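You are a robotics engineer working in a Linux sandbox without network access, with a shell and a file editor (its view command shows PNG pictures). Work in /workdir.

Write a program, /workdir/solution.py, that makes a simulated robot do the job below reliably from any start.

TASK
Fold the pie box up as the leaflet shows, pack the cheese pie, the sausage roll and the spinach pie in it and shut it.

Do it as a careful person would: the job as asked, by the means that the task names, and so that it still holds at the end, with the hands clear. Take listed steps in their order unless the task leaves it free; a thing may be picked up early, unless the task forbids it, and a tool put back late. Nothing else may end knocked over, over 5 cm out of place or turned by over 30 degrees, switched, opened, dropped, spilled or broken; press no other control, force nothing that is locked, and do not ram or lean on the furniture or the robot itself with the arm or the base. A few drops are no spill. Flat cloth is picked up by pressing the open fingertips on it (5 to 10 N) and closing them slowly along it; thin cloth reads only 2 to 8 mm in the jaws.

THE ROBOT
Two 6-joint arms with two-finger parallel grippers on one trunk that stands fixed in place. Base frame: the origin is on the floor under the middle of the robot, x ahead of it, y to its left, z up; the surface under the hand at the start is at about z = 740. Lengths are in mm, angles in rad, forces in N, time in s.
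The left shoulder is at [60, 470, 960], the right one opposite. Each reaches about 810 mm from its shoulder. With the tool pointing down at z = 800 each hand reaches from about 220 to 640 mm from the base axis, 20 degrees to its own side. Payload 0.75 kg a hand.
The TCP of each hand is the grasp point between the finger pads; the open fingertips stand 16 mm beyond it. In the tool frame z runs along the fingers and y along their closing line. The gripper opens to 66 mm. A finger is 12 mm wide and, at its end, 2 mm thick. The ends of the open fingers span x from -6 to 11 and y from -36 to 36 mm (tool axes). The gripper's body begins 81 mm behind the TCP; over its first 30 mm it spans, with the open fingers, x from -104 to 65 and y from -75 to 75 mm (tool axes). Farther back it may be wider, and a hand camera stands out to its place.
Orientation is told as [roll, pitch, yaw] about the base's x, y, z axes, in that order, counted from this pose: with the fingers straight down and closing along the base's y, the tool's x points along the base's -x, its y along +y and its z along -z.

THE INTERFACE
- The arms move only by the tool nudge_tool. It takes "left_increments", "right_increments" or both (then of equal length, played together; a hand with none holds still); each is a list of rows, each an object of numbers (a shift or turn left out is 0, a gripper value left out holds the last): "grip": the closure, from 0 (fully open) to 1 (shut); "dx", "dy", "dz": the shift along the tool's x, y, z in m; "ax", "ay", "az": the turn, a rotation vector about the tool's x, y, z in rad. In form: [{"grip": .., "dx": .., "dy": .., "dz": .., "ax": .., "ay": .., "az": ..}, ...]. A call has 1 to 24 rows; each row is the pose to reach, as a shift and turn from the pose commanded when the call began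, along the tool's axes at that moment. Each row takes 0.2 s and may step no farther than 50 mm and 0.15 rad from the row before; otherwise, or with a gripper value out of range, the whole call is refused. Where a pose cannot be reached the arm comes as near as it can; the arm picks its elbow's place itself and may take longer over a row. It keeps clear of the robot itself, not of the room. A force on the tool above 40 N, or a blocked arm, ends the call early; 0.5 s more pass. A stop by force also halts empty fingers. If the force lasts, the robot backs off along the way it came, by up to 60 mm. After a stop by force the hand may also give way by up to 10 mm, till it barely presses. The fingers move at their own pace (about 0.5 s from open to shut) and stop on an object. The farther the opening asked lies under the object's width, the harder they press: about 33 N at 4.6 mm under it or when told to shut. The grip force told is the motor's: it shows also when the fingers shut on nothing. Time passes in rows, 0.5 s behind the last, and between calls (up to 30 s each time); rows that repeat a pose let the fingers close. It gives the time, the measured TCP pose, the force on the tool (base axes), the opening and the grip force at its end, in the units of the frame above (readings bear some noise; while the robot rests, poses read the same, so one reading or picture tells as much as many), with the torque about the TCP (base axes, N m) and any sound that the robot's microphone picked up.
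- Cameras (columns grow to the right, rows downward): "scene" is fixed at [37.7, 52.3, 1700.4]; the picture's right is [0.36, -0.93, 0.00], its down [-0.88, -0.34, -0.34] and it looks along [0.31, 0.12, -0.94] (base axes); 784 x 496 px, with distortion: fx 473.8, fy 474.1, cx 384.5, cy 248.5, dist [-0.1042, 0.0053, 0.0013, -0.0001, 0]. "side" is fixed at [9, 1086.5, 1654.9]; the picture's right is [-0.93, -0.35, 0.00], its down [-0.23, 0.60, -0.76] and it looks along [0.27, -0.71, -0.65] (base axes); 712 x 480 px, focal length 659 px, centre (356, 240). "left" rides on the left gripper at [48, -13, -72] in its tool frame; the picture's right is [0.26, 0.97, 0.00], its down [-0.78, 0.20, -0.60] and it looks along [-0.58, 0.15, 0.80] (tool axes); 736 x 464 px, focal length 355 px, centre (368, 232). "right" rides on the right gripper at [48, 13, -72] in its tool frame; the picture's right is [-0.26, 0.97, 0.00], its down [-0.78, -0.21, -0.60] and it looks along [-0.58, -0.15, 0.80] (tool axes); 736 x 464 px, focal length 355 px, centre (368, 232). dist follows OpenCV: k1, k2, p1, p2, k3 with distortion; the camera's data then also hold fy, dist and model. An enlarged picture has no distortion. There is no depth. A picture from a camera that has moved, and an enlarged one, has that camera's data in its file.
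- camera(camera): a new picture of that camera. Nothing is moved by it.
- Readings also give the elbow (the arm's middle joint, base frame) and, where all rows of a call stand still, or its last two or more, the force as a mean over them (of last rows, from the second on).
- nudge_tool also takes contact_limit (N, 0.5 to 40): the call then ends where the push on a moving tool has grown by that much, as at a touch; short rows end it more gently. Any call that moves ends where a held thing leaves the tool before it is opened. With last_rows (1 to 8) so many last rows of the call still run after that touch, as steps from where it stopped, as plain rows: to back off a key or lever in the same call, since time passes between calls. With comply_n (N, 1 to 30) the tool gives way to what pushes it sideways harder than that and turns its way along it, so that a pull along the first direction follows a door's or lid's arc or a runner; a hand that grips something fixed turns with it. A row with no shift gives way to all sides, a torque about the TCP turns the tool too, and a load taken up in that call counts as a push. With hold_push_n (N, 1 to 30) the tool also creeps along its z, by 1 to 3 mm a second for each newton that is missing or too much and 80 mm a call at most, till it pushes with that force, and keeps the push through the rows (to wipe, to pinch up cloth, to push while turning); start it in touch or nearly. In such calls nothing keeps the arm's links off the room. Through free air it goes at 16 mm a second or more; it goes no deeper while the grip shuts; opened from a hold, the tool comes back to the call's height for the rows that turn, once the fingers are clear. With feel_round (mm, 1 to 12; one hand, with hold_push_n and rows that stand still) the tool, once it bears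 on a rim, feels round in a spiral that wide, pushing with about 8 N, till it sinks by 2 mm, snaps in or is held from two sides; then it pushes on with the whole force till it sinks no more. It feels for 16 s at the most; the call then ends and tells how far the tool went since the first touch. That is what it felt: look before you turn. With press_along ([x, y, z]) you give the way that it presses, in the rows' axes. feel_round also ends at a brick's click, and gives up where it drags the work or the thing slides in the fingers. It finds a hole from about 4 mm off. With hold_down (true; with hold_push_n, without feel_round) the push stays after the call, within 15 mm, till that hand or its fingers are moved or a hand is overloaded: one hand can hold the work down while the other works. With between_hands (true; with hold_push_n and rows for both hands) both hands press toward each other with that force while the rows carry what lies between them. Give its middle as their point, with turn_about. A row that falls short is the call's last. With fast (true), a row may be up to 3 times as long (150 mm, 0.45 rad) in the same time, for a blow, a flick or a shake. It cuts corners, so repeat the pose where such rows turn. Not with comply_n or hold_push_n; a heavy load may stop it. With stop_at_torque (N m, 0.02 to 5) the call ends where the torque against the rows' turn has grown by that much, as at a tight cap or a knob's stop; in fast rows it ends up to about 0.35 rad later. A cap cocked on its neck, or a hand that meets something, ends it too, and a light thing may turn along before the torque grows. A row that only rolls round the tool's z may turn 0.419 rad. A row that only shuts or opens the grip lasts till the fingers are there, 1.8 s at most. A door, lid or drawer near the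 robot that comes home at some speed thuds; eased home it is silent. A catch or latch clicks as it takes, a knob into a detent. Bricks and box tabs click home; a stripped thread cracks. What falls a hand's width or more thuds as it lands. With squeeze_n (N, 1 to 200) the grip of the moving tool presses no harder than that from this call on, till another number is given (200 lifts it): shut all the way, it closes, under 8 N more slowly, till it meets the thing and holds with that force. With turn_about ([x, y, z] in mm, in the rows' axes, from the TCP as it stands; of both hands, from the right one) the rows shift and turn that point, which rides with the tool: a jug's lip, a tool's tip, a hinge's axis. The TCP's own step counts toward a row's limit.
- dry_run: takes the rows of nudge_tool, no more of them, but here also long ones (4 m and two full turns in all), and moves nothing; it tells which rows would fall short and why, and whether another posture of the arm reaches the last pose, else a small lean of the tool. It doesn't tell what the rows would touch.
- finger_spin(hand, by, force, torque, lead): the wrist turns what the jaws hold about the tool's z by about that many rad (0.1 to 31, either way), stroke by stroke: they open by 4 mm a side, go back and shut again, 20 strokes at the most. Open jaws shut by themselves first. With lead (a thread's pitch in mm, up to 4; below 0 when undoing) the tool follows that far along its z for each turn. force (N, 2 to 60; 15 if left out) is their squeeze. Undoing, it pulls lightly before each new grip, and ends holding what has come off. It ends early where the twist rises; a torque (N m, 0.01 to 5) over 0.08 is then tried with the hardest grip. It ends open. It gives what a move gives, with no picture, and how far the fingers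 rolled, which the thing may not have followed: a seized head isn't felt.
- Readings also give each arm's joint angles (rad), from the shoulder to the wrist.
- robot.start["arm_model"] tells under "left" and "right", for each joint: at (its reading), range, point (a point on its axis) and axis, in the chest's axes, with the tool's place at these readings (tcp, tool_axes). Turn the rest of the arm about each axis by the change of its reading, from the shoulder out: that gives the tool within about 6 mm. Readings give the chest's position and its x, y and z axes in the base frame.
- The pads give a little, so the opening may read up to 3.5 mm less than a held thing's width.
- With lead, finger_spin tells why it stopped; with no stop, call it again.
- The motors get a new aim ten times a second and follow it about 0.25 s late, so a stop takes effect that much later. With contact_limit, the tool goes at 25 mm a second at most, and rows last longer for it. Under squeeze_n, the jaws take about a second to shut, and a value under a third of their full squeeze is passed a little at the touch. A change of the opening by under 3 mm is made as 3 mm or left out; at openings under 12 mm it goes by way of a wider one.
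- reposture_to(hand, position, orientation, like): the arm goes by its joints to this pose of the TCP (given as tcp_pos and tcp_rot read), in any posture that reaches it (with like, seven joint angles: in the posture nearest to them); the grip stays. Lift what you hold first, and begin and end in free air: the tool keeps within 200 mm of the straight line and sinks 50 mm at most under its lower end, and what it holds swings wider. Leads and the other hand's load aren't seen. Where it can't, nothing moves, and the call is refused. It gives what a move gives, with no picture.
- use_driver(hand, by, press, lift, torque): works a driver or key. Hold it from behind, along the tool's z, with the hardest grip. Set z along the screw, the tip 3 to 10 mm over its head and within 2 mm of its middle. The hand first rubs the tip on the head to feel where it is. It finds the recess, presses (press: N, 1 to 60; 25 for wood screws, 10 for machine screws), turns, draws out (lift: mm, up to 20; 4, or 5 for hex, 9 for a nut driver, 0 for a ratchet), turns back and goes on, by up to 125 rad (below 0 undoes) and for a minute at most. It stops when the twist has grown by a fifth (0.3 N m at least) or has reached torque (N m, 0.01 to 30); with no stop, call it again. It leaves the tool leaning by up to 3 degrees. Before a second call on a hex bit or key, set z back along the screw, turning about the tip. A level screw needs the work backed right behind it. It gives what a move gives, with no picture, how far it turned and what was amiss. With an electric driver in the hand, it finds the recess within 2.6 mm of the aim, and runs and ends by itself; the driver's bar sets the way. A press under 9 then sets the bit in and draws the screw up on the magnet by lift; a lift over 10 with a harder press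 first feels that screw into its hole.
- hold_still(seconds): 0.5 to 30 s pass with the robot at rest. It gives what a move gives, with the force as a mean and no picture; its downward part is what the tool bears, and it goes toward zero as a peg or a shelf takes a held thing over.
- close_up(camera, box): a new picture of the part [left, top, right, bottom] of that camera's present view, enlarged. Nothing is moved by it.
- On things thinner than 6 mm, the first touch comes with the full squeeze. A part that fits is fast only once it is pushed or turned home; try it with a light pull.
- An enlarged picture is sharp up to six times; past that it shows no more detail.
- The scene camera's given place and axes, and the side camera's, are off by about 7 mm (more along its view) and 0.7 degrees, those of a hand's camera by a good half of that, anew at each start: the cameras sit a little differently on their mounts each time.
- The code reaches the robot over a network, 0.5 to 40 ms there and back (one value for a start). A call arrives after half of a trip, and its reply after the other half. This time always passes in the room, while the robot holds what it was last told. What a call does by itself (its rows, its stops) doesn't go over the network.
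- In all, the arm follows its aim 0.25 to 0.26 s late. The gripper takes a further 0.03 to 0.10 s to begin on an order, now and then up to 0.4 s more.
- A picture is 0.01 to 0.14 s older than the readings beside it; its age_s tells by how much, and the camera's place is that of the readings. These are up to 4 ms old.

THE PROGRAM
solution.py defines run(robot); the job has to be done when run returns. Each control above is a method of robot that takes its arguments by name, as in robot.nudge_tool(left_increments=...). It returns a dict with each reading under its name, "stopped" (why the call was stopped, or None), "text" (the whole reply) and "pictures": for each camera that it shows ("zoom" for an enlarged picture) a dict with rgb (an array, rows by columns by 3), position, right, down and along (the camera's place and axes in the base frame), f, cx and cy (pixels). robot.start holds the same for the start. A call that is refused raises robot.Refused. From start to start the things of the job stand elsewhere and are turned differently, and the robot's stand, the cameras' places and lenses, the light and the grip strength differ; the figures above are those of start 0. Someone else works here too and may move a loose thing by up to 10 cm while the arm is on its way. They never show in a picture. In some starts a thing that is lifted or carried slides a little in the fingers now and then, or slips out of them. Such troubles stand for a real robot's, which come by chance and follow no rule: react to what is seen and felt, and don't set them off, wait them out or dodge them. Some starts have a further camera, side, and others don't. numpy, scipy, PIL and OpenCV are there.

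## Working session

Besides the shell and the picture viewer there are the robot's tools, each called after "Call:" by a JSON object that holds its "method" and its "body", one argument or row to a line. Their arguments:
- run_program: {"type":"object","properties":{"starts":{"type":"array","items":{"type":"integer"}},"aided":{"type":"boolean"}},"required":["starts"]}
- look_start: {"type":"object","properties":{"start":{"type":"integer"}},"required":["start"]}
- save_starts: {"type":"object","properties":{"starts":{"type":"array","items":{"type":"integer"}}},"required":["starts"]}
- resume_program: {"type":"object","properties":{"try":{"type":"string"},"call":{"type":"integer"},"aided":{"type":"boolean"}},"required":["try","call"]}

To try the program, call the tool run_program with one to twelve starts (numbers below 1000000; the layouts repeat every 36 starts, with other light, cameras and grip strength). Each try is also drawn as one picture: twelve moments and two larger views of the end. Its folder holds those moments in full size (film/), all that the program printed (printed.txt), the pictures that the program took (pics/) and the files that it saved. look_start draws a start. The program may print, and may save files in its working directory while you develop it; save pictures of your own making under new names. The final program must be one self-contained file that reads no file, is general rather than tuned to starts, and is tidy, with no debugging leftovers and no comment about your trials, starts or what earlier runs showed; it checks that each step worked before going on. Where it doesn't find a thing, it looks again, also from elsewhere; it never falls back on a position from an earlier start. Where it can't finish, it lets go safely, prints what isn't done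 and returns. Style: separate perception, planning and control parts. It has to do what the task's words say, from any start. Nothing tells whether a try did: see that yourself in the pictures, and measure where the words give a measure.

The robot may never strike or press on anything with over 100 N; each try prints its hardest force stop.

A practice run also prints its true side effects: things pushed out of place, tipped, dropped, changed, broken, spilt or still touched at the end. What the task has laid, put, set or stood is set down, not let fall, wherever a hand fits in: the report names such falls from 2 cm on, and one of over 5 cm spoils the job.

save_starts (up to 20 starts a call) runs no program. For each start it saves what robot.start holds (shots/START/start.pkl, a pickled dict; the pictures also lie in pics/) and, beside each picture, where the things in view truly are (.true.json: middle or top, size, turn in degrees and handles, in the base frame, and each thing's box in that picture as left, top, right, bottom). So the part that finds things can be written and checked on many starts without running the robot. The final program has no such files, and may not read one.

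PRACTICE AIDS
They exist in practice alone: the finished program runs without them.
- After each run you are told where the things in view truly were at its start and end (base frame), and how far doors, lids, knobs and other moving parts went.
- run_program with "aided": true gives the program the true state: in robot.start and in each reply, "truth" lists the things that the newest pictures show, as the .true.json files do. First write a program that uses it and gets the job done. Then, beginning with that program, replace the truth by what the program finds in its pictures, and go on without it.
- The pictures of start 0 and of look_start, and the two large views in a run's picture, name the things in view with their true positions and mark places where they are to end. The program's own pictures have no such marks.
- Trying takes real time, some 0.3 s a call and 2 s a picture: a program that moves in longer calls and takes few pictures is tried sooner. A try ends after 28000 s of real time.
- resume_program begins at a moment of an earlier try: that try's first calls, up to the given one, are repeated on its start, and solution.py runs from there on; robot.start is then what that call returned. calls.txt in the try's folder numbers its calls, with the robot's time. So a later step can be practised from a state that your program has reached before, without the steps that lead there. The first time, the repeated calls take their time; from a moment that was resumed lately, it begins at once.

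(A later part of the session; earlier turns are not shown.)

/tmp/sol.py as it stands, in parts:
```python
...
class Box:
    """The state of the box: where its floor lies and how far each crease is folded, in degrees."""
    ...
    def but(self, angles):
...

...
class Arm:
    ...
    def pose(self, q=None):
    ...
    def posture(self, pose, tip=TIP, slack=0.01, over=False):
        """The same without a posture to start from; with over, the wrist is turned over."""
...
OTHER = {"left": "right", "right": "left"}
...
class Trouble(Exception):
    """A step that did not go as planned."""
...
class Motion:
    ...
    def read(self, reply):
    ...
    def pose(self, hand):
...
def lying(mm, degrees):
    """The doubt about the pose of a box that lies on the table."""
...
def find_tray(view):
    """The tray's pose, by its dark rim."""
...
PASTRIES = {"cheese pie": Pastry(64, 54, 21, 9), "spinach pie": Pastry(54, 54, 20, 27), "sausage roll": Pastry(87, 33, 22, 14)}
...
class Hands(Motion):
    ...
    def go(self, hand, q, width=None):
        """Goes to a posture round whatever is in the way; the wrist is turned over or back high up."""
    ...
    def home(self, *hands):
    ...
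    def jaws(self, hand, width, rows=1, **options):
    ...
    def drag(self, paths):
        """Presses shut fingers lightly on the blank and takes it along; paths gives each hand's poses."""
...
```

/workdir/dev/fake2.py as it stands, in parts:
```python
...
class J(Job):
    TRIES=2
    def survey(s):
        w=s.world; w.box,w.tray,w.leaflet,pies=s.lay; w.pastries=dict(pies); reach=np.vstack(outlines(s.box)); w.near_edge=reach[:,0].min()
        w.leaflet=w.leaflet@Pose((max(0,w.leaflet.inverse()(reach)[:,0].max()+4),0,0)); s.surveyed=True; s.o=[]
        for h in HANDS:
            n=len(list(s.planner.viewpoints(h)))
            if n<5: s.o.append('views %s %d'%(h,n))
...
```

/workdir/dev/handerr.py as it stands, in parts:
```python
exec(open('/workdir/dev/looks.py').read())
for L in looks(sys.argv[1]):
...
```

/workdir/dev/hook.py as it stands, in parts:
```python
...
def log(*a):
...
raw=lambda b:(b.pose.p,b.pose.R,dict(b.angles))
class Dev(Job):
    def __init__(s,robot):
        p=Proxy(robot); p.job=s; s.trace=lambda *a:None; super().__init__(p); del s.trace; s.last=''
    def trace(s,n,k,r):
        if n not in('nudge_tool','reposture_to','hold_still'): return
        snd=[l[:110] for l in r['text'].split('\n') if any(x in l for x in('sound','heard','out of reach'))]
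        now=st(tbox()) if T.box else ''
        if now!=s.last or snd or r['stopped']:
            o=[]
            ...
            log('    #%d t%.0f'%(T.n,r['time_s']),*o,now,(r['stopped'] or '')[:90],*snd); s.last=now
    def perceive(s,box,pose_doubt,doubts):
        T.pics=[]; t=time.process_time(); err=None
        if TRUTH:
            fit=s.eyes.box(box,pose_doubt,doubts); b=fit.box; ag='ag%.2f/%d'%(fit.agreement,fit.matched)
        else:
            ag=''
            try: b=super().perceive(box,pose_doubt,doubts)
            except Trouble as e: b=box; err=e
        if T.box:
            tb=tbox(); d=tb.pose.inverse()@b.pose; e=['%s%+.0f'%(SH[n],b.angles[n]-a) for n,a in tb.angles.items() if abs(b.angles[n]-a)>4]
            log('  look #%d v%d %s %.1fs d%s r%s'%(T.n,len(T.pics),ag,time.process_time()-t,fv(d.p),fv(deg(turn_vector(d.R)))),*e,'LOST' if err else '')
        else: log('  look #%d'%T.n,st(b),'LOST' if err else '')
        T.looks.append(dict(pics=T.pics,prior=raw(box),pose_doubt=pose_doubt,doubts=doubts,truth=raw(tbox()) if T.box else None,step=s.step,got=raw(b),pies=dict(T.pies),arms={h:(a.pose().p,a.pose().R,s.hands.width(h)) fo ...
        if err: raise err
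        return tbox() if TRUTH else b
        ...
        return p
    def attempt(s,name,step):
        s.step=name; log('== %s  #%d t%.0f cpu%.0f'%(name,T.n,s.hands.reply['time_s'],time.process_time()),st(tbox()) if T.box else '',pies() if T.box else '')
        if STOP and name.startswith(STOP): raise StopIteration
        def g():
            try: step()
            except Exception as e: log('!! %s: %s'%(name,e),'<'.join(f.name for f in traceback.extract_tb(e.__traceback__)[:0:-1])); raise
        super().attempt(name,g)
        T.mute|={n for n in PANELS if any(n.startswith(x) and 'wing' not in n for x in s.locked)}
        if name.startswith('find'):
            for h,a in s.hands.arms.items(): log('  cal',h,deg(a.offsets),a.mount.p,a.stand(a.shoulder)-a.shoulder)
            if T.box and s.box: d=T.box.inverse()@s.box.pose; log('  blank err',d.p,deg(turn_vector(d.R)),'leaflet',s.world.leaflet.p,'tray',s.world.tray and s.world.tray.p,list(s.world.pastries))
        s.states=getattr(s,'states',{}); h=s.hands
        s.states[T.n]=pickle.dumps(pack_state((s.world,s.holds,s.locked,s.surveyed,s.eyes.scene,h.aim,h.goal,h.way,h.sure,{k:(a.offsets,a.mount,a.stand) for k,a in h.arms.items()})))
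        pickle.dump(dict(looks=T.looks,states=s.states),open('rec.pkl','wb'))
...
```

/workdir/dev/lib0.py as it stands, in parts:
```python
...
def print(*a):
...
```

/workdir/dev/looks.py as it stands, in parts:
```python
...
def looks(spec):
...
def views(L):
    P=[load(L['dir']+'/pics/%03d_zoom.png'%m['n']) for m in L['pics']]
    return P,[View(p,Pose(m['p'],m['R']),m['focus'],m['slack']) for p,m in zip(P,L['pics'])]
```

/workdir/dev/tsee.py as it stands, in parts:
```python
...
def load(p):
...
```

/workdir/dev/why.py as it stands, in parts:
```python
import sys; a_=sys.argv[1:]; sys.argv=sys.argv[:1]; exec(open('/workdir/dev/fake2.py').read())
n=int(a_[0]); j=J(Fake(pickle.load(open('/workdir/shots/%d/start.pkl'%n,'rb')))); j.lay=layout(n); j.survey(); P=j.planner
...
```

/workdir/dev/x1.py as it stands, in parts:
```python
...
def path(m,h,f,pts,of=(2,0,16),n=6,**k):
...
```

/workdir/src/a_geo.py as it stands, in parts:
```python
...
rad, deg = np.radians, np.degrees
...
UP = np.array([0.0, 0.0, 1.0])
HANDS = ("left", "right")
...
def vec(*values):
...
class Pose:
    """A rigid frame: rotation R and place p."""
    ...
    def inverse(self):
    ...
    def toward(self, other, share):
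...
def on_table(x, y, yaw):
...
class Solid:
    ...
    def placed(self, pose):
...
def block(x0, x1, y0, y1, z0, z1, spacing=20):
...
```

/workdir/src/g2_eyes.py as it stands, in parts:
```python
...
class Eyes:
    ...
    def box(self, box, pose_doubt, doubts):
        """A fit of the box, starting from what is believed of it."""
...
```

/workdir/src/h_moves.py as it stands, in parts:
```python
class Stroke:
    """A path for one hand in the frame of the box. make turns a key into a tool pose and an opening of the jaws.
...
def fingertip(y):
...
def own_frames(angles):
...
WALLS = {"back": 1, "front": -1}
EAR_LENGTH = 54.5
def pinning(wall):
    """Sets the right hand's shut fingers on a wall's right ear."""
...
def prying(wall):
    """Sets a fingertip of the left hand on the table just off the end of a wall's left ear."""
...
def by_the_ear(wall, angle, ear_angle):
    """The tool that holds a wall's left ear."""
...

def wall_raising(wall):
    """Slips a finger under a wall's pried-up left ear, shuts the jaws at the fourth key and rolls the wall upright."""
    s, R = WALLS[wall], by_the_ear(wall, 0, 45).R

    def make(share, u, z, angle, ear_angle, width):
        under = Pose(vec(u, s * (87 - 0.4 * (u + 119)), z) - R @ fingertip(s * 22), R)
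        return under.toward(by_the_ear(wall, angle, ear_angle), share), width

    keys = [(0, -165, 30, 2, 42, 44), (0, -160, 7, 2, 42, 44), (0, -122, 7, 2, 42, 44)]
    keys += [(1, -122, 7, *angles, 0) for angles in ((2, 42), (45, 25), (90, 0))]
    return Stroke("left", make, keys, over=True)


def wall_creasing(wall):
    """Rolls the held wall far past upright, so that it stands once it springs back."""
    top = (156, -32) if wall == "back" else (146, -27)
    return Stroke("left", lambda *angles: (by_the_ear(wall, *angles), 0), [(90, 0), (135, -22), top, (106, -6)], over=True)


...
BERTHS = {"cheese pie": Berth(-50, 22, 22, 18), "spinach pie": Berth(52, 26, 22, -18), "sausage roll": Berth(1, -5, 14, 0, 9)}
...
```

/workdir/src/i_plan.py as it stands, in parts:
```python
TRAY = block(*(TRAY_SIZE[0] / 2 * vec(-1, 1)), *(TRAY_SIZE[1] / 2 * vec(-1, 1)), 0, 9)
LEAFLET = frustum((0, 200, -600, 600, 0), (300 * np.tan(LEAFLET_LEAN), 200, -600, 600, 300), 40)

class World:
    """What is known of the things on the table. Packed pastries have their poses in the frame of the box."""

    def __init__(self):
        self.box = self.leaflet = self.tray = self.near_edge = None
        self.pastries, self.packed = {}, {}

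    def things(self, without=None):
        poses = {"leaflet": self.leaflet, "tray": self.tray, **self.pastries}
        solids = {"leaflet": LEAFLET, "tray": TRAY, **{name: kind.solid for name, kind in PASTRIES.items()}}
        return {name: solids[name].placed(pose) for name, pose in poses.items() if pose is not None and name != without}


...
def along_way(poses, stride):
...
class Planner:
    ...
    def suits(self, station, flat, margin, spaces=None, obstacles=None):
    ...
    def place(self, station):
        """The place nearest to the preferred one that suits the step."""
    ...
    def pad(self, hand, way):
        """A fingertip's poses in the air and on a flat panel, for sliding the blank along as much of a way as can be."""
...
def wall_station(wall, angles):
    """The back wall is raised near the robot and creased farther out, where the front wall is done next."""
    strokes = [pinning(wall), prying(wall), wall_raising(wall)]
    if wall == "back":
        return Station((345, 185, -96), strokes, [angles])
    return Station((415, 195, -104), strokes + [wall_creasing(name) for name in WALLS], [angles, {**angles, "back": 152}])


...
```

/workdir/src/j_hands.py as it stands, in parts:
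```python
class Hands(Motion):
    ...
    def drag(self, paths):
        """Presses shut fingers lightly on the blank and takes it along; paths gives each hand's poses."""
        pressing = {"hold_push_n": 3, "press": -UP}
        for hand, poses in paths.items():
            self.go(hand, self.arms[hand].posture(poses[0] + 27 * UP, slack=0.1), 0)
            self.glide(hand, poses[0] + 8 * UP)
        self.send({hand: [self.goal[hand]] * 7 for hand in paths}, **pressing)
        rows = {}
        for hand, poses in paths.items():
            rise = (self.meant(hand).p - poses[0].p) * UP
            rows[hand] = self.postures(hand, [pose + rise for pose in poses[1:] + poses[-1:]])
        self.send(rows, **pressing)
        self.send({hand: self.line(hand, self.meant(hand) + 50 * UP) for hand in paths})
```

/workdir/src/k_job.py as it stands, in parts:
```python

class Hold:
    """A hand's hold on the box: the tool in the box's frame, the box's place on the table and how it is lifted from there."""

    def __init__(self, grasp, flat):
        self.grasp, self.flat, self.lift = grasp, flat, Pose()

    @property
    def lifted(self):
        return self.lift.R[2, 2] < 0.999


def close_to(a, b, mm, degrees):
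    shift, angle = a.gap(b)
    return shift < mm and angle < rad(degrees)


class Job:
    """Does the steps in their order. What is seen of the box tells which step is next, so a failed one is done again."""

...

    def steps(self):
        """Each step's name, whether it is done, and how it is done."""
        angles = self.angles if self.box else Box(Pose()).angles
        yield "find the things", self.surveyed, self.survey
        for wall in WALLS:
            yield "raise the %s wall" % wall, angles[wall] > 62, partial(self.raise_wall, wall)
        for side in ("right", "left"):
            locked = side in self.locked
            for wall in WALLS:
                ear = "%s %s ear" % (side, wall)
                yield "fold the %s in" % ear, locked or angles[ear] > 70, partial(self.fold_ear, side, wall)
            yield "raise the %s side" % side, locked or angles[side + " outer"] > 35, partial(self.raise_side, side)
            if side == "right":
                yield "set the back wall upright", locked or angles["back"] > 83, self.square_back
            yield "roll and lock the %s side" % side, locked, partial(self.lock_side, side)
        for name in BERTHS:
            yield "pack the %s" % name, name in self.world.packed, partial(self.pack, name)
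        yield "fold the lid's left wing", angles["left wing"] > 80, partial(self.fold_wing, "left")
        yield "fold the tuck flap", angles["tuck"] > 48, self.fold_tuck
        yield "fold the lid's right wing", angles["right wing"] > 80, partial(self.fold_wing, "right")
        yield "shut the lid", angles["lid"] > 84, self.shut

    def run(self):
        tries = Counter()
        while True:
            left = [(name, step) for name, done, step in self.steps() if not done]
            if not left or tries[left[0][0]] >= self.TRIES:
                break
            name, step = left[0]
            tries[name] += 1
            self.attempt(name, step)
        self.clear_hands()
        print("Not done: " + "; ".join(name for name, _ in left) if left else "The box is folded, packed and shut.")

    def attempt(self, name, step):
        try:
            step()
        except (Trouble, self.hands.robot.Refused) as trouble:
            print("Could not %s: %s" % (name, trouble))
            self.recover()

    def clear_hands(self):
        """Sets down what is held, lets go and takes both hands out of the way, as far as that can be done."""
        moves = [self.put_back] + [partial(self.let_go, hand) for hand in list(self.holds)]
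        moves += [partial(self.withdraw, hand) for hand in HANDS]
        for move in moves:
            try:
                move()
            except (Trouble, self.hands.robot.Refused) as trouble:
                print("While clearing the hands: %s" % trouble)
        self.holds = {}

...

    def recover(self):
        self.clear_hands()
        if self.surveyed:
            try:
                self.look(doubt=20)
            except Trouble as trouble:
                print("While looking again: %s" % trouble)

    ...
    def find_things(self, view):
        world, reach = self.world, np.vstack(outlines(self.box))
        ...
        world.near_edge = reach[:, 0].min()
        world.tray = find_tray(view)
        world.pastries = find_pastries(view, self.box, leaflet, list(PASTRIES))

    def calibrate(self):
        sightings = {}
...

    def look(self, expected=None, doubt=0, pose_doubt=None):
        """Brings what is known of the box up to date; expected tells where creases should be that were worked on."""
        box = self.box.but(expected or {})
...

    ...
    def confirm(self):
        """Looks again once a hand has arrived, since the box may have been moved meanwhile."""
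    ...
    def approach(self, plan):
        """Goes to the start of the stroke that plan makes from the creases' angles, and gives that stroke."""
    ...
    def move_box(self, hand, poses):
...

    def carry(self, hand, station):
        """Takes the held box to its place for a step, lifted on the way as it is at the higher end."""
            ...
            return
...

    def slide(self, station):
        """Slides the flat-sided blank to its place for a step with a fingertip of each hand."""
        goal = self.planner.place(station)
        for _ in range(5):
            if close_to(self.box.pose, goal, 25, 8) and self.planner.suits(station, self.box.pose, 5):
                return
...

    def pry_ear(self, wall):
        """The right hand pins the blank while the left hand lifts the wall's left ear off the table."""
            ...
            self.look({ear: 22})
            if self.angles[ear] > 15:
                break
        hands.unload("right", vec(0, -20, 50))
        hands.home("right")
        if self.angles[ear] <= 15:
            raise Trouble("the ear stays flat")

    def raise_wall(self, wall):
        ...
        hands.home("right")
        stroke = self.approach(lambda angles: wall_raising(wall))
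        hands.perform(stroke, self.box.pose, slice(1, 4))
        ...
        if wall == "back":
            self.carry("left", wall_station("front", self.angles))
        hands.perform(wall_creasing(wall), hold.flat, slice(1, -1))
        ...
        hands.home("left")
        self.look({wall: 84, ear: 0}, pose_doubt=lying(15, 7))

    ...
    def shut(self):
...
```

```bash
cd /workdir && python3 - <<'E'
s=open('dev/looks.py').read()
s=s.replace("""P=[load(L['dir']+'/pics/%03d_zoom.png'%m['n']) for m in L['pics']]""","""M=picmap(L['dir']); P=[load(M[m['n']]) for m in L['pics']]""")
s+='''
def picmap(d):
    n=[int(l.split()[0]) for l in open(d+'/calls.txt') if 'close_up' in l]; f=sorted(glob.glob(d+'/pics/*_zoom.png'),key=lambda x:int(os.path.basename(x).split('_')[0]))
    return dict(zip(n[len(n)-len(f):],f))
'''
open('dev/looks.py','w').write(s)
E
grep -c close_up runs/062_start0/calls.txt; ls runs/062_start0/pics/*zoom.png | wc -l; OMP_NUM_THREADS=1 python3 dev/handerr.py 62
```

```text
65
65
t0 43 r tip [288 63 777] z [0.1 0.5 -0.9] err [-0.0 0.9 0.8] rot [0.1 0.2 0.1] 87 sd [0.5 0.3 0.7]
t0 57 r tip [288 62 778] z [0.1 0.5 -0.9] err [0.0 0.8 0.4] rot [0.1 0.0 0.1] 87 sd [0.5 0.3 0.7]
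t0 71 r tip [289 63 783] z [0.1 0.5 -0.9] err [0.3 0.8 0.8] rot [0.2 0.2 0.1] 92 sd [0.5 0.2 0.7]
t0 78 r tip [383 140 770] z [-0.0 0.5 -0.8] err [-0.6 0.3 0.8] rot [0.0 -0.4 -0.1] 128 sd [0.2 0.4 0.4]
t0 84 r tip [385 138 739] z [0.0 0.5 -0.8] err [-0.7 -0.3 1.1] rot [0.1 -0.4 -0.0] 85 sd [0.3 1.1 0.6]
t0 93 r tip [385 138 739] z [0.0 0.6 -0.8] err [-0.6 -0.8 1.4] rot [0.0 -0.4 -0.1] 90 sd [0.2 1.1 0.6]
t0 95 r tip [385 138 739] z [0.0 0.6 -0.8] err [-0.6 -0.3 1.1] rot [0.1 -0.4 -0.1] 89 sd [0.2 1.1 0.6]
t0 104 r tip [385 138 739] z [0.0 0.6 -0.8] err [-0.6 -1.4 1.8] rot [-0.0 -0.4 -0.1] 86 sd [0.2 1.2 0.7]
t0 112 l tip [402 411 786] z [-0.5 -0.6 -0.6] err [-1.9 -2.9 2.5] rot [0.0 0.6 -0.0] 170 sd [0.1 0.3 0.4]
t0 143 r tip [290 62 773] z [0.1 0.5 -0.9] err [-1.6 0.7 -4.7] rot [0.1 -3.7 0.0] 25 sd [1.0 0.3 1.5]
t0 153 l tip [457 395 787] z [-0.5 -0.6 -0.6] err [-2.4 -2.1 2.3] rot [0.2 0.2 -0.1] 111 sd [0.4 1.0 0.7]
t0 161 l tip [403 370 771] z [-0.1 -0.9 -0.5] err [-1.6 -4.2 0.4] rot [0.0 0.7 -0.9] 83 sd [0.6 2.2 0.4]
t0 173 r tip [286 41 769] z [-0.2 0.5 -0.9] err [-1.2 0.7 1.1] rot [0.0 -0.0 -0.1] 75 sd [0.5 0.3 0.7]
t0 182 r tip [290 66 792] z [-0.2 0.5 -0.9] err [-0.7 0.8 0.9] rot [0.0 -0.2 -0.1] 108 sd [0.4 0.2 0.5]
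t0 191 l tip [438 388 787] z [-0.5 -0.6 -0.6] err [-2.3 -1.8 2.4] rot [0.2 0.2 -0.1] 112 sd [0.4 1.0 0.7]
t0 211 r tip [281 33 770] z [-0.2 0.5 -0.9] err [-0.5 0.9 -0.3] rot [0.3 -0.0 0.1] 84 sd [0.5 0.3 0.7]
t0 220 r tip [290 64 788] z [-0.2 0.5 -0.9] err [-2.0 1.2 1.1] rot [0.0 -0.2 -0.3] 104 sd [0.4 0.3 0.6]
t0 229 l tip [416 398 785] z [-0.5 -0.6 -0.6] err [-2.8 -2.6 1.8] rot [0.1 0.2 0.0] 108 sd [0.3 1.0 0.7]
t0 237 l tip [364 368 771] z [-0.1 -0.9 -0.5] err [-1.3 -4.3 0.6] rot [-0.1 0.8 -0.8] 101 sd [0.5 2.2 0.4]
t5 35 r tip [418 -0 769] z [-0.2 0.5 -0.9] err [-1.3 0.2 1.8] rot [-0.4 0.0 0.1] 55 sd [0.6 0.4 1.0]
t5 44 r tip [275 -8 781] z [-0.2 0.5 -0.9] err [-0.9 0.5 -1.7] rot [0.3 0.1 0.2] 78 sd [0.3 0.4 0.5]
t5 50 r tip [313 -12 770] z [-0.2 0.5 -0.9] err [-1.8 0.4 0.7] rot [-0.1 -0.1 0.1] 57 sd [0.6 0.5 1.1]
t5 59 r tip [277 -8 781] z [-0.2 0.5 -0.9] err [-1.1 0.5 0.6] rot [0.0 0.2 0.1] 74 sd [0.3 0.4 1.0]
t5 65 r tip [292 -7 769] z [-0.2 0.5 -0.9] err [-1.8 0.3 0.4] rot [-0.1 -0.2 0.2] 55 sd [0.6 0.6 1.3]
t5 74 r tip [275 -8 782] z [-0.2 0.5 -0.9] err [-1.5 0.5 0.5] rot [0.0 0.1 0.1] 62 sd [0.6 0.5 1.0]
t5 80 r tip [283 -7 770] z [-0.2 0.5 -0.9] err [-1.7 0.7 0.5] rot [-0.0 0.0 0.1] 50 sd [0.6 0.6 1.2]
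t5 89 r tip [274 -10 785] z [-0.2 0.5 -0.9] err [-1.7 0.3 1.1] rot [-0.1 0.0 0.0] 62 sd [0.6 0.5 1.1]
t5 95 r tip [285 -7 771] z [-0.2 0.5 -0.9] err [-1.8 0.5 1.1] rot [-0.1 0.0 0.1] 50 sd [0.8 0.6 1.4]
t5 104 r tip [277 -7 787] z [-0.2 0.5 -0.9] err [-0.9 0.7 0.8] rot [-0.0 0.0 0.1] 77 sd [0.6 0.3 0.7]
t5 118 r tip [366 68 768] z [-0.0 0.5 -0.8] err [-0.9 0.6 0.2] rot [0.2 -0.3 0.1] 136 sd [0.2 0.4 0.4]
t5 124 r tip [369 68 740] z [-0.0 0.5 -0.8] err [-1.7 0.3 0.3] rot [0.2 -0.3 0.1] 104 sd [0.3 0.9 0.5]
t5 133 r tip [369 68 740] z [-0.0 0.5 -0.8] err [-1.6 -0.0 0.5] rot [0.2 -0.4 0.1] 102 sd [0.2 0.8 0.5]
t5 141 l tip [381 340 786] z [-0.4 -0.6 -0.6] err [1.2 0.2 -1.5] rot [0.6 -0.1 0.2] 163 sd [0.1 0.4 0.4]
t5 149 l tip [330 308 777] z [0.0 -0.9 -0.4] err [-0.3 4.4 -2.1] rot [1.1 0.7 -0.2] 114 sd [0.3 1.8 0.3]
```

```bash
cd /workdir && cat src/d_space.py | sed -n 1,128p; sed -n '60,$p' dev/fake2.py
```

```text
OPEN = 66.0
OTHER = {"left": "right", "right": "left"}
ROOM = {"table": block(170, 900, -900, 900, 700, TABLE, 3000), "deck": block(-400, 184, -800, 800, 760, 838, 25)}
FOREARM = block(-32, 32, -32, 32, -20, 320, 40)


@lru_cache(None)
def gripper_parts(width):
    """The parts of the gripper in its tool frame."""
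    parts = {}
    for name, s in (("plus", 1), ("minus", -1)):
        def cut(x0, x1, y0, y1, back):
            return (x0, x1, *sorted((s * (width / 2 + y0), s * (width / 2 + y1))), TIP[2] - back)

        parts[name + " finger"] = frustum(cut(-24, 21, 4.5, 28, 53), cut(-4.5, 8.5, 0, 2, 0), 12)
        parts[name + " knuckle"] = frustum(cut(-36, 27, 0, 32, 92), cut(-24, 21, 0, 28, 53))
    for name, (x0, x1, y, near, far) in {"rail": (-40, 26, 75, 92, 118), "camera": (26, 62, 25, 84, 112),
                                         "housing": (-117, -30, 23, 108, 158), "wrist": (-32, 32, 32, 118, 230)}.items():
        parts[name] = block(x0, x1, -y, y, TIP[2] - far, TIP[2] - near, 25)
    return parts


def arm_parts(arm, q, width):
    pose = arm.pose(q)
    parts = {name: part.placed(pose) for name, part in gripper_parts(round(width)).items()}
    joints = arm.chain(q)[2]
    wrist = pose.p - WRIST * pose.R[:, 2]
    z = unit(joints[3] - wrist)
    x = unit(np.cross(z, UP))
    parts["forearm"] = FOREARM.placed(Pose(wrist, np.stack([x, np.cross(z, x), z], 1)))
    return parts


def tool_pose(point, lean, tilt, spin, tip=TIP):
    """The pose that puts a fingertip at the point, the tool's top tilted toward the azimuth lean (all in degrees).

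    With no spin, the finger on the tool's +y side is the lower one.
    """
    outward = vec(np.cos(rad(lean)), np.sin(rad(lean)), 0)
    z = -outward * np.sin(rad(tilt)) - UP * np.cos(rad(tilt))
    y = outward * np.cos(rad(tilt)) - UP * np.sin(rad(tilt))
    R = np.stack([np.cross(y, z), y, z], 1) @ turn((0, 0, rad(spin)))
    return Pose(point - R @ tip, R)


class Space:
    """What stands around one arm, to tell how clear of it a posture is."""

    def __init__(self, arm, things, box=None):
        self.arm = arm
        solids = {**ROOM, **things}
        for name, frame in (box.frames() if box else {}).items():
            if frame(PANELS[name].corners)[:, 2].max() > TABLE + 5:
                solids[name] = PANELS[name].solid.placed(frame)
        self.solids = Solids(solids)

    def nearest(self, q, width, touch=()):
        """The least gap with its part and thing. The fingers may meet what is named in touch."""
        parts = Solids(arm_parts(self.arm, q, width))
        gaps = parts.gaps(self.solids)
        for j, name in enumerate(self.solids.names):
            if name in touch:
                gaps[[part.endswith("finger") for part in parts.names], j] = 99
            elif name.startswith("other"):
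                gaps[:, j] -= 10
        i, j = np.unravel_index(gaps.argmin(), gaps.shape)
        return float(gaps[i, j]), parts.names[i], self.solids.names[j]

    def gap(self, q, width, touch=()):
        return self.nearest(q, width, touch)[0]

    def stride(self, a, b):
        """Roughly how far any part of the hand goes from one posture to the other."""
        return norm((b - a) * (550, 550, 400, 170, 230, 120))

    def route(self, start, goal, width, margin=25):
        """Postures to swing through from start to goal, or None."""
        ends = [(q, min(self.gap(q, width) - 2, margin)) for q in (start, goal)]
        least = min([margin] + [gap + 10 for _, gap in ends])
        nodes, known = [start, goal], {}

        def clear(a, b):
            count = 1 + int(self.stride(a, b) / 18)
            for i in sorted(range(1, count), key=lambda i: -(i & -i)):
                q = a + (b - a) * i / count
                if self.gap(q, width) < min([margin] + [gap + 0.15 * self.stride(q, end) for end, gap in ends]):
                    return False
            return True

        for batch in self.waypoints(start, goal):
            nodes += [q for q in batch if q is not None and self.gap(q, width) > least]
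            cost = np.array([[self.stride(a, b) + 60 for b in nodes] for a in nodes])
            while True:
                for (i, j), free in known.items():
                    cost[i, j] = cost[j, i] = cost[i, j] * free
                lengths, before = dijkstra(cost, indices=0, return_predecessors=True)
                if not np.isfinite(lengths[1]):
                    break
                path = [1]
                while path[0] != 0:
                    path.insert(0, before[path[0]])
                for i, j in zip(path, path[1:]):
                    if (i, j) not in known:
                        known[i, j] = known[j, i] = clear(nodes[i], nodes[j])
                    if not known[i, j]:
                        break
                else:
                    return [nodes[i] for i in path[1:]]
        return None

    def waypoints(self, start, goal):
        """Ever more postures that a route may go by."""
        arm = self.arm
        yield []
        batch = [arm.home if start[4] > 0 else arm.gate(True)]
        for q in (start, goal):
            pose = arm.pose(q)
            back, inward = -pose.R[:, 2], unit((arm.shoulder - pose.p) * (1, 1, 0))
            for shift in (50 * back, 110 * back, 60 * UP, 130 * UP, 200 * UP + 50 * inward, 290 * UP + 110 * inward,
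                          110 * back + 110 * UP, 200 * back + 30 * UP, 130 * UP + 150 * arm.side * vec(0, 1, 0)):
                batch.append(arm.solve(pose + shift, q, slack=0.5))
        yield batch
        chance = np.random.default_rng(0)
        for spread in (0.12, 0.25):
            steps = chance.normal(0, spread, (2, 15, 6)) * (1, 1, 1, 1.5, 1.5, 2) - vec(0, spread, 0, 0, 0, 0)
            yield [np.clip(q + step, *arm.comfort(q)) for q, some in zip((start, goal), steps) for step in some]
def layout(n):
    t=json.load(open(glob.glob('/workdir/shots/%d/pics/*scene.true.json'%n)[0])); t=t if isinstance(t,list) else t.get('things',t); o={x['name']:x for x in t}
    P=lambda k:on_table(*o[k]['centre'][:2],rad(o[k]['yaw'])); tr=json.load(open('/workdir/dev/trays.json'))[n]; lf=json.load(open('/workdir/dev/leaflets.json'))[n]
    return Box(P('pie box')),on_table(*tr[:2],rad(tr[2])),on_table(*lf[:2],rad(lf[2])),{k:P(k) for k in PASTRIES}
print_=print
if __name__=='__main__':
  for n in map(int,sys.argv[1:]):
    print=lambda *a:None
    j=J(Fake(pickle.load(open('/workdir/shots/%d/start.pkl'%n,'rb')))); j.lay=layout(n); t=time.time(); j.run(); print_(n,*j.o,'t%.0f cpu%.0f'%(j.hands.reply['time_s'],time.time()-t),flush=True)
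```

```bash
cd /workdir
cat > dev/ed.py <<'E'
# tiny editor: from ed import *; sub(file, old, new)
import glob
def path(f): return glob.glob('/workdir/src/%s*.py'%f)[0] if '/' not in f else f
def sub(f,old,new,count=1):
    p=path(f); s=open(p).read(); assert s.count(old)>=1,('missing',f,old[:60]); assert count!=1 or s.count(old)==1,('many',f,old[:60]); open(p,'w').write(s.replace(old,new))
def cut(f,start,end,new):
    "replace from start up to (not including) end"
    p=path(f); s=open(p).read(); assert s.count(start)==1,('start',f,start,s.count(start)); i=s.index(start); j=s.index(end,i+1) if end else len(s); open(p,'w').write(s[:i]+new+s[j:])
E
cat > /tmp/e.py <<'E'
import sys; sys.path.insert(0,'/workdir/dev')
from ed import *
cut('h_','def wall_raising(wall):','def wall_creasing','''def room_under(wall, angles):
    """How much lower than on the flat blank a finger can pass under a wall's ear."""
    return np.clip(20 * np.sin(rad(angles[wall])), 0, 14)


def ear_is_up(wall, angles):
    return EAR_LENGTH * np.sin(rad(angles["left %s ear" % wall])) + room_under(wall, angles) > 14


def wall_raising(wall, angles):
    """Slips a finger under a wall's left ear, shuts the jaws at the fourth key and rolls the wall upright."""
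    s, R, now = WALLS[wall], by_the_ear(wall, 0, 45).R, angles[wall]
    frame = own_frames({wall: now})[wall] @ Pose(-room_under(wall, angles) * UP)

    def make(share, u, z, angle, ear_angle, width):
        under = frame @ Pose(vec(u, s * (87 - 0.4 * (u + 119)), z) - R @ fingertip(s * 22), R)
        return under.toward(by_the_ear(wall, angle, ear_angle), share), width

    first = now + 2, 42 - 0.38 * now
    keys = [(0, u, z, *first, 44) for u, z in ((-165, 30), (-160, 7), (-122, 7))]
    keys += [(1, -122, 7, *pair, 0) for pair in (first, (45 + now / 2, 25 - now / 4), (90, 0))]
    return Stroke("left", make, keys, over=True)


''')
sub('h_','top, (106, -6)]','top, (106, -3)]')
sub('h_','''    s, R, now = WALLS[wall], by_the_ear(wall, 0, 45).R, angles[wall]
''','''    s, now = WALLS[wall], angles[wall]
    R = by_the_ear(wall, 0, 45 - 0.38 * now).R
''')
sub('i_','''    strokes = [pinning(wall), prying(wall), wall_raising(wall)]
''','''    strokes = [wall_raising(wall, angles)] + ([] if ear_is_up(wall, angles) else [pinning(wall), prying(wall)])
''')
sub('i_','''    def things(self, without=None):
        poses = {"leaflet": self.leaflet, "tray": self.tray, **self.pastries}
        solids = {"leaflet": LEAFLET, "tray": TRAY, **{name: kind.solid for name, kind in PASTRIES.items()}}
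''','''    def things(self, without=None):
        poses = {"leaflet": self.leaflet, "tray": self.tray, "table's end": self.table_end, **self.pastries}
        solids = {"leaflet": LEAFLET, "tray": TRAY, "table's end": BEYOND}
        solids.update((name, kind.solid) for name, kind in PASTRIES.items())
''')
sub('i_','self.box = self.leaflet = self.tray = self.near_edge = None','self.box = self.leaflet = self.tray = self.near_edge = self.table_end = None')
sub('i_','''

class World:''','''BEYOND = block(200, 800, -500, -165, 0, 185, 60)


class World:''')
sub('j_','"hold_push_n": 3','"hold_push_n": 7')
sub('j_','[self.goal[hand]] * 7 for','[self.goal[hand]] * 9 for')
sub('k_','''        world.tray = find_tray(view)
''','''        world.tray = find_tray(view)
        if world.tray is not None:
            world.table_end = on_table(0, TRAY.placed(world.tray).points[:, 1].min(), 0)
''')
cut('k_','class Hold:','def close_to','''class Hold:
    """A hand's hold on the box: the tool in the box's frame, the box's place on the table and how it is lifted from there."""

    def __init__(self, grasp, flat):
        self.grasp, self.flat, self.lift = grasp, flat, Pose()

    @property
    def lifted(self):
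        return self.lift.R[2, 2] < 0.999

    def note(self, pose):
        """Takes in that the box is seen at this pose, where it has turned or slid in the jaws."""
        tool, flat = self.flat @ self.lift @ self.grasp, pose @ self.lift.inverse()
        self.flat = on_table(*flat.p[:2], Box(flat).yaw)
        self.grasp = (self.flat @ self.lift).inverse() @ tool


''')
cut('k_','    def steps(self):','    def clear_hands','''    def steps(self):
        """Each step's name, whether it is done, how it is done and the creases that it works on."""
        angles = self.angles if self.box else Box(Pose()).angles
        yield "find the things", self.surveyed, self.survey, []
        for wall in WALLS:
            yield "raise the %s wall" % wall, angles[wall] > 62, partial(self.raise_wall, wall), [wall, "left %s ear" % wall]
        for side in ("right", "left"):
            locked, chain = side in self.locked, [side + " " + part for part in ("outer", "top", "inner")]
            for wall in WALLS:
                ear = "%s %s ear" % (side, wall)
                yield "fold the %s in" % ear, locked or angles[ear] > 70, partial(self.fold_ear, side, wall), [ear]
            yield "raise the %s side" % side, locked or angles[chain[0]] > 35, partial(self.raise_side, side), chain[:1]
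            if side == "right":
                yield "set the back wall upright", locked or angles["back"] > 83, self.square_back, ["back"]
            yield "roll and lock the %s side" % side, locked, partial(self.lock_side, side), chain
        for name in BERTHS:
            yield "pack the %s" % name, name in self.world.packed, partial(self.pack, name), []
        yield "fold the lid's left wing", angles["left wing"] > 80, partial(self.fold_wing, "left"), ["left wing"]
        yield "fold the tuck flap", angles["tuck"] > 48, self.fold_tuck, ["tuck"]
        yield "fold the lid's right wing", angles["right wing"] > 80, partial(self.fold_wing, "right"), ["right wing"]
        yield "shut the lid", angles["lid"] > 84, self.shut, ["lid", "tuck"]

    def run(self):
        tries = Counter()
        while True:
            left = [(name, step, creases) for name, done, step, creases in self.steps() if not done]
            if not left or tries[left[0][0]] >= self.TRIES:
                break
            tries[left[0][0]] += 1
            self.attempt(*left[0])
        self.clear_hands()
        print("Not done: " + "; ".join(step[0] for step in left) if left else "The box is folded, packed and shut.")

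    def attempt(self, name, step, creases):
        try:
            step()
        except (Trouble, self.hands.robot.Refused) as trouble:
            print("Could not %s: %s" % (name, trouble))
            self.recover(creases)

''')
cut('k_','    def recover(self):','    def survey','''    def recover(self, creases):
        self.clear_hands()
        if self.surveyed:
            doubts = {name: 6 for name, angle in self.angles.items() if angle > 10}
            try:
                self.world.box = self.perceive(self.box, lying(25, 12), {**doubts, **dict.fromkeys(creases, 45)})
            except Trouble as trouble:
                print("While looking again: %s" % trouble)

''')
cut('k_','    def look(self','    def perceive','''    def look(self, expected=None, mm=8, degrees=4):
        """Brings what is known of the box up to date; expected tells where creases should be that were worked on."""
        tipping = max([0] + [2.5 if hold.lifted else 1.2 for hold in self.holds.values()])
        pose_doubt = lying(mm, degrees) + vec(0, 0, 1.6 * tipping, rad(tipping), rad(tipping), 0)
        self.world.box = self.perceive(self.box.but(expected or {}), pose_doubt, dict.fromkeys(expected or (), 20))

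''')
cut('k_','    def carry(self','    def pry_ear','''    def stands_for(self, station, flat):
        """Whether a place of the box is near the one chosen for a step and will do for it."""
        return close_to(flat, self.planner.place(station), 25, 8) and self.planner.suits(station, flat, 3)

    def shift(self, hand, station):
        """Takes the held box to its place for a step, lifted on the way as it is at the higher end."""
        hold, goal = self.holds[hand], self.planner.place(station)
        self.hands.home(OTHER[hand])
        lift = min(hold.lift, station.lift, key=lambda pose: pose.R[2, 2])
        way = [pose @ lift for pose in self.planner.way(hold.flat, goal, lift)]
        self.move_box(hand, [hold.flat @ hold.lift] + way + [goal @ station.lift])
        hold.flat, hold.lift = goal, station.lift

    def carry(self, hand, station):
        """Shifts the held box until it is seen to stand right for a step."""
        hold = self.holds[hand]
        for _ in range(3):
            if close_to(hold.lift, station.lift, 13, 4.5) and self.stands_for(station, hold.flat):
                return
            self.shift(hand, station)
            self.look(mm=12, degrees=6)
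            if not close_to(self.box.pose, hold.flat @ hold.lift, 35, 16):
                raise Trouble("the box has not come along")
            hold.note(self.box.pose)

    def slide(self, station):
        """Slides the flat-sided blank toward its place for a step, a fingertip of each hand on it, till it will do."""
        for _ in range(5):
            if self.planner.suits(station, self.box.pose, 5):
                return
            way = [self.box.pose] + along_way(self.planner.way(self.box.pose, self.planner.place(station)), 12)
            enough = next((i for i, pose in enumerate(way) if self.planner.suits(station, pose, 10)), len(way))
            paths = {hand: self.planner.pad(hand, way[:enough + 4]) for hand in HANDS}
            paths = {hand: path for hand, path in paths.items() if len(path) > min(3, len(way) - 1)}
            if not paths:
                break
            count = min(len(path) for path in paths.values())
            for hand, path in paths.items():
                self.hands.go(hand, self.hands.arms[hand].posture(path[0] + 27 * UP), 0)
            self.confirm()
            self.hands.drag({hand: path[:count] for hand, path in paths.items()})
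            self.world.box = Box(way[count - 1], self.angles)
            self.look(mm=25, degrees=12)
        raise Trouble("the blank does not slide to its place")

''')
sub('k_','''            if self.angles[ear] > 15:
                break''','''            if ear_is_up(wall, self.angles):
                break''')
sub('k_','''        if self.angles[ear] <= 15:
            raise''','''        if not ear_is_up(wall, self.angles):
            raise''')
sub('k_','''        if self.angles[ear] <= 15:
            self.pry_ear''','''        if not ear_is_up(wall, self.angles):
            self.pry_ear''')
sub('k_','self.approach(lambda angles: wall_raising(wall))','self.approach(partial(wall_raising, wall))')
sub('k_','self.carry("left", wall_station("front", self.angles))','self.shift("left", wall_station("front", self.angles))')
sub('k_','pose_doubt=lying(15, 7))','15, 7)')
sub('k_','''        goal = self.planner.place(station)
        if not (close_to(self.box.pose, goal, 25, 8) and self.planner.suits(station, self.box.pose, 5)):
''','''        if not self.stands_for(station, self.box.pose):
''')
sub('/workdir/dev/hook.py','def attempt(s,name,step):','def attempt(s,name,step,creases):')
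sub('/workdir/dev/hook.py','super().attempt(name,g)','super().attempt(name,g,creases)')
sub('/workdir/dev/hook.py','holds=list(s.holds)))','holds=list(s.holds),q={h:a.q.copy() for h,a in s.hands.arms.items()}))')
sub('/workdir/dev/fake2.py','def attempt(s,name,step):','def attempt(s,name,step,creases):')
sub('/workdir/dev/fake2.py','super().attempt(name,g)','super().attempt(name,g,creases)')
sub('/workdir/dev/fake2.py','s.surveyed=True; s.o=[]','s.surveyed=True; s.o=[]; w.table_end=on_table(0,TRAY.placed(w.tray).points[:,1].min(),0)')
E
python3 /tmp/e.py && sed -n '/^class Solid/,$p' src/a_geo.py | head -75
```

```text
class Solid:
    """A convex solid: its bounding planes (outward normals and offsets) and points along its edges."""

    PLANES = 12

    def __init__(self, normals, offsets, points):
        index = np.minimum(np.arange(self.PLANES), len(offsets) - 1)
        lengths = np.linalg.norm(np.array(normals, float), axis=1)
        self.normals, self.offsets = (np.array(normals) / lengths[:, None])[index], (offsets / lengths)[index]
        self.points = np.array(points, float)

    def placed(self, pose):
        solid = copy(self)
        solid.normals = self.normals @ pose.R.T
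        solid.offsets, solid.points = self.offsets + solid.normals @ pose.p, pose(self.points)
        return solid


def frustum(lower, upper, spacing=20):
    """The solid between two level rectangles, each given as (x0, x1, y0, y1, z)."""
    slope = (np.array(upper[:4], float) - lower[:4]) / (upper[4] - lower[4])
    normals, offsets = [-UP, UP], [-lower[4], upper[4]]
    for i, (axis, sign) in enumerate(((0, -1), (0, 1), (1, -1), (1, 1))):
        normals.append(sign * (np.eye(3)[axis] - slope[i] * UP))
        offsets.append(sign * (lower[i] - slope[i] * lower[4]))
    ends = [np.array([(x0, y0, z), (x1, y0, z), (x1, y1, z), (x0, y1, z)], float) for x0, x1, y0, y1, z in (lower, upper)]
    edges = [(a, b) for end in ends for a, b in zip(end, np.roll(end, 1, 0))] + list(zip(*ends))
    points = [np.linspace(a, b, 2 + int(norm(b - a) / spacing)) for a, b in edges]
    return Solid(normals, offsets, np.unique(np.vstack(points), axis=0))


def block(x0, x1, y0, y1, z0, z1, spacing=20):
    return frustum((x0, x1, y0, y1, z0), (x0, x1, y0, y1, z1), spacing)


class Solids:
    """Named solids, stacked so that all their distances from others are found at once."""

    def __init__(self, solids):
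        self.names = list(solids)
        self.normals = np.vstack([s.normals for s in solids.values()]).astype(np.float32)
        self.offsets = np.concatenate([s.offsets for s in solids.values()]).astype(np.float32)
        self.points = np.vstack([s.points for s in solids.values()]).astype(np.float32)
        self.starts = np.cumsum([0] + [len(s.points) for s in solids.values()])[:-1]

    def reach(self, other):
        outside = (self.normals @ other.points.T - self.offsets[:, None]).reshape(len(self.names), Solid.PLANES, -1)
        return np.minimum.reduceat(outside.max(1), other.starts, axis=1)

    def gaps(self, other):
        """The distance of each solid here from each solid there, on the low side; below zero where they overlap."""
        return np.minimum(self.reach(other), other.reach(self).T)
```

```bash
cd /workdir && export OMP_NUM_THREADS=1 && cat > fk <<'E'
#!/bin/bash
# fk N... : offline kinematic runs on two cores
export OMP_NUM_THREADS=1; a=(); b=(); i=0; for n in "$@"; do if ((i++%2)); then b+=($n); else a+=($n); fi; done
python3 dev/fake2.py ${a[@]} > /tmp/fa.txt 2>&1 & sleep 1; python3 dev/fake2.py ${b[@]} > /tmp/fb.txt 2>&1; wait; cat /tmp/fa.txt /tmp/fb.txt | cut -c1-${W:-260}
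E
chmod +x fk; W=120 ./fk 0 1 2 3 4 5 6 7 8 9 10 11 12 13 14 15 16 17 18 19; grep -c '!!' /tmp/fa.txt /tmp/fb.txt; grep -o "cpu[0-9]*" /tmp/fa.txt /tmp/fb.txt | cut -d: -f2 | tr '\n' ' '
```

```text
0 views right 4 ft(322,276,-76) rbw(427,267,-104) frbei(385,150,-102) rrs(370,140,-92) sbwu(368,155,-83) flbei(392,148,-
2 views right 4 ft(310,160,-111) rbw(427,195,-104) frbei(385,150,-102) rrs(370,140,-92) sbwu(368,155,-83) flbei(392,148,
4 views right 4 ft(361,217,-76) rbw(427,195,-104) frbei(385,150,-102) rrs(370,140,-92) sbwu(368,155,-83) flbei(392,148,-
6 ft(361,111,-65) rbw(427,195,-104) frbei(385,150,-102) rrs(370,140,-92) sbwu(368,155,-83) flbei(392,148,-85) rls(392,14
8 ft(362,20,-126) rbw(427,195,-104) frbei(385,150,-102) rrs(370,140,-92) sbwu(368,155,-83) flbei(392,148,-85) rls(392,14
10 ft(351,91,-82) rbw(427,195,-104) frbei(385,150,-102) rrs(370,140,-92) sbwu(368,155,-83) flbei(392,148,-85) rls(392,14
12 ft(372,92,-66) rbw(427,195,-104) frbei(385,150,-102) rrs(370,140,-92) sbwu(368,155,-83) flbei(392,148,-85) rls(392,14
14 views right 4 ft(307,180,-98) rbw(427,219,-104) frbei(385,150,-102) rrs(370,140,-92) sbwu(368,155,-83) flbei(392,148,
16 views right 4 ft(308,130,-88) rbw(427,195,-104) frbei(385,150,-102) rrs(370,140,-92) sbwu(368,155,-83) flbei(392,148,
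18 ft(402,286,-104) rbw(403,231,-108) frbei(385,150,-102) rrs(370,140,-92) sbwu(368,155,-83) flbei(392,148,-85) rls(392,
1 ft(371,172,-96) rbw(427,195,-104) frbei(385,150,-102) rrs(370,140,-92) sbwu(368,155,-83) flbei(392,148,-85) rls(392,14
3 views right 4 ft(343,175,-70) rbw(427,243,-104) frbei(385,150,-102) rrs(370,140,-92) sbwu(368,155,-83) flbei(392,148,-
5 views right 4 ft(319,163,-57) rbw(427,195,-104) frbei(385,150,-102) rrs(370,140,-92) sbwu(368,155,-83) flbei(392,148,-
7 views right 4 ft(301,275,-129) rbw(427,207,-104) frbei(385,150,-102) rrs(370,140,-92) sbwu(368,155,-83) flbei(392,148,
9 views right 4 ft(384,315,-69) rbw(403,231,-108) frbei(385,150,-102) rrs(370,140,-92) sbwu(356,155,-83) [29s] flbei(368
11 views right 4 ft(345,310,-81) rbw(415,195,-108) frbei(385,150,-102) rrs(370,140,-92) sbwu(368,155,-83) flbei(392,148,
13 views right 4 ft(361,277,-72) rbw(427,231,-104) frbei(385,150,-102) rrs(370,140,-92) sbwu(368,155,-83) flbei(392,148,
15 ft(361,146,-85) rbw(427,195,-104) frbei(385,150,-102) rrs(370,140,-92) sbwu(368,155,-83) flbei(392,148,-85) rls(392,1
17 views right 4 ft(318,54,-116) rbw(427,195,-104) frbei(385,150,-102) rrs(370,140,-92) sbwu(368,155,-83) flbei(392,148,
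19 views right 4 ft(295,202,-95) rbw(403,231,-108) frbei(385,150,-102) rrs(370,140,-92) sbwu(368,155,-83) flbei(392,148,
/tmp/fa.txt:0
/tmp/fb.txt:0
cpu22 cpu18 cpu18 cpu18 cpu18 cpu18 cpu18 cpu16 cpu13 cpu19 cpu15 cpu16 cpu14 cpu17 cpu55 cpu13 cpu18 cpu16 cpu13 cpu12 
```

```bash
cd /workdir && sed -i 's/^class Dev(Job):/class Dev(Job):\n    TRIES=2/' dev/hook.py && ./mk && cat > lg <<'E'
#!/bin/bash
# lg RUN[:START] [sed range] : log lines;  V=1 shows the call traces too, Q=1 hides good looks
r=${1%%:*}; s='*'; [[ $1 == *:* ]] && s=${1##*:}
for d in runs/$(printf %03d $((10#$r)))_start$s; do echo $d
if [ -n "$V" ]; then cat $d/log.txt; else grep -v "^    #" $d/log.txt; fi | if [ -n "$Q" ]; then grep -v "^  look.*\] $\|^  cal\|^  blank"; else cat; fi | sed -n "${2:-1,\$}p" | cut -c1-${W:-200}; done
E
```

```text
(no output)
```

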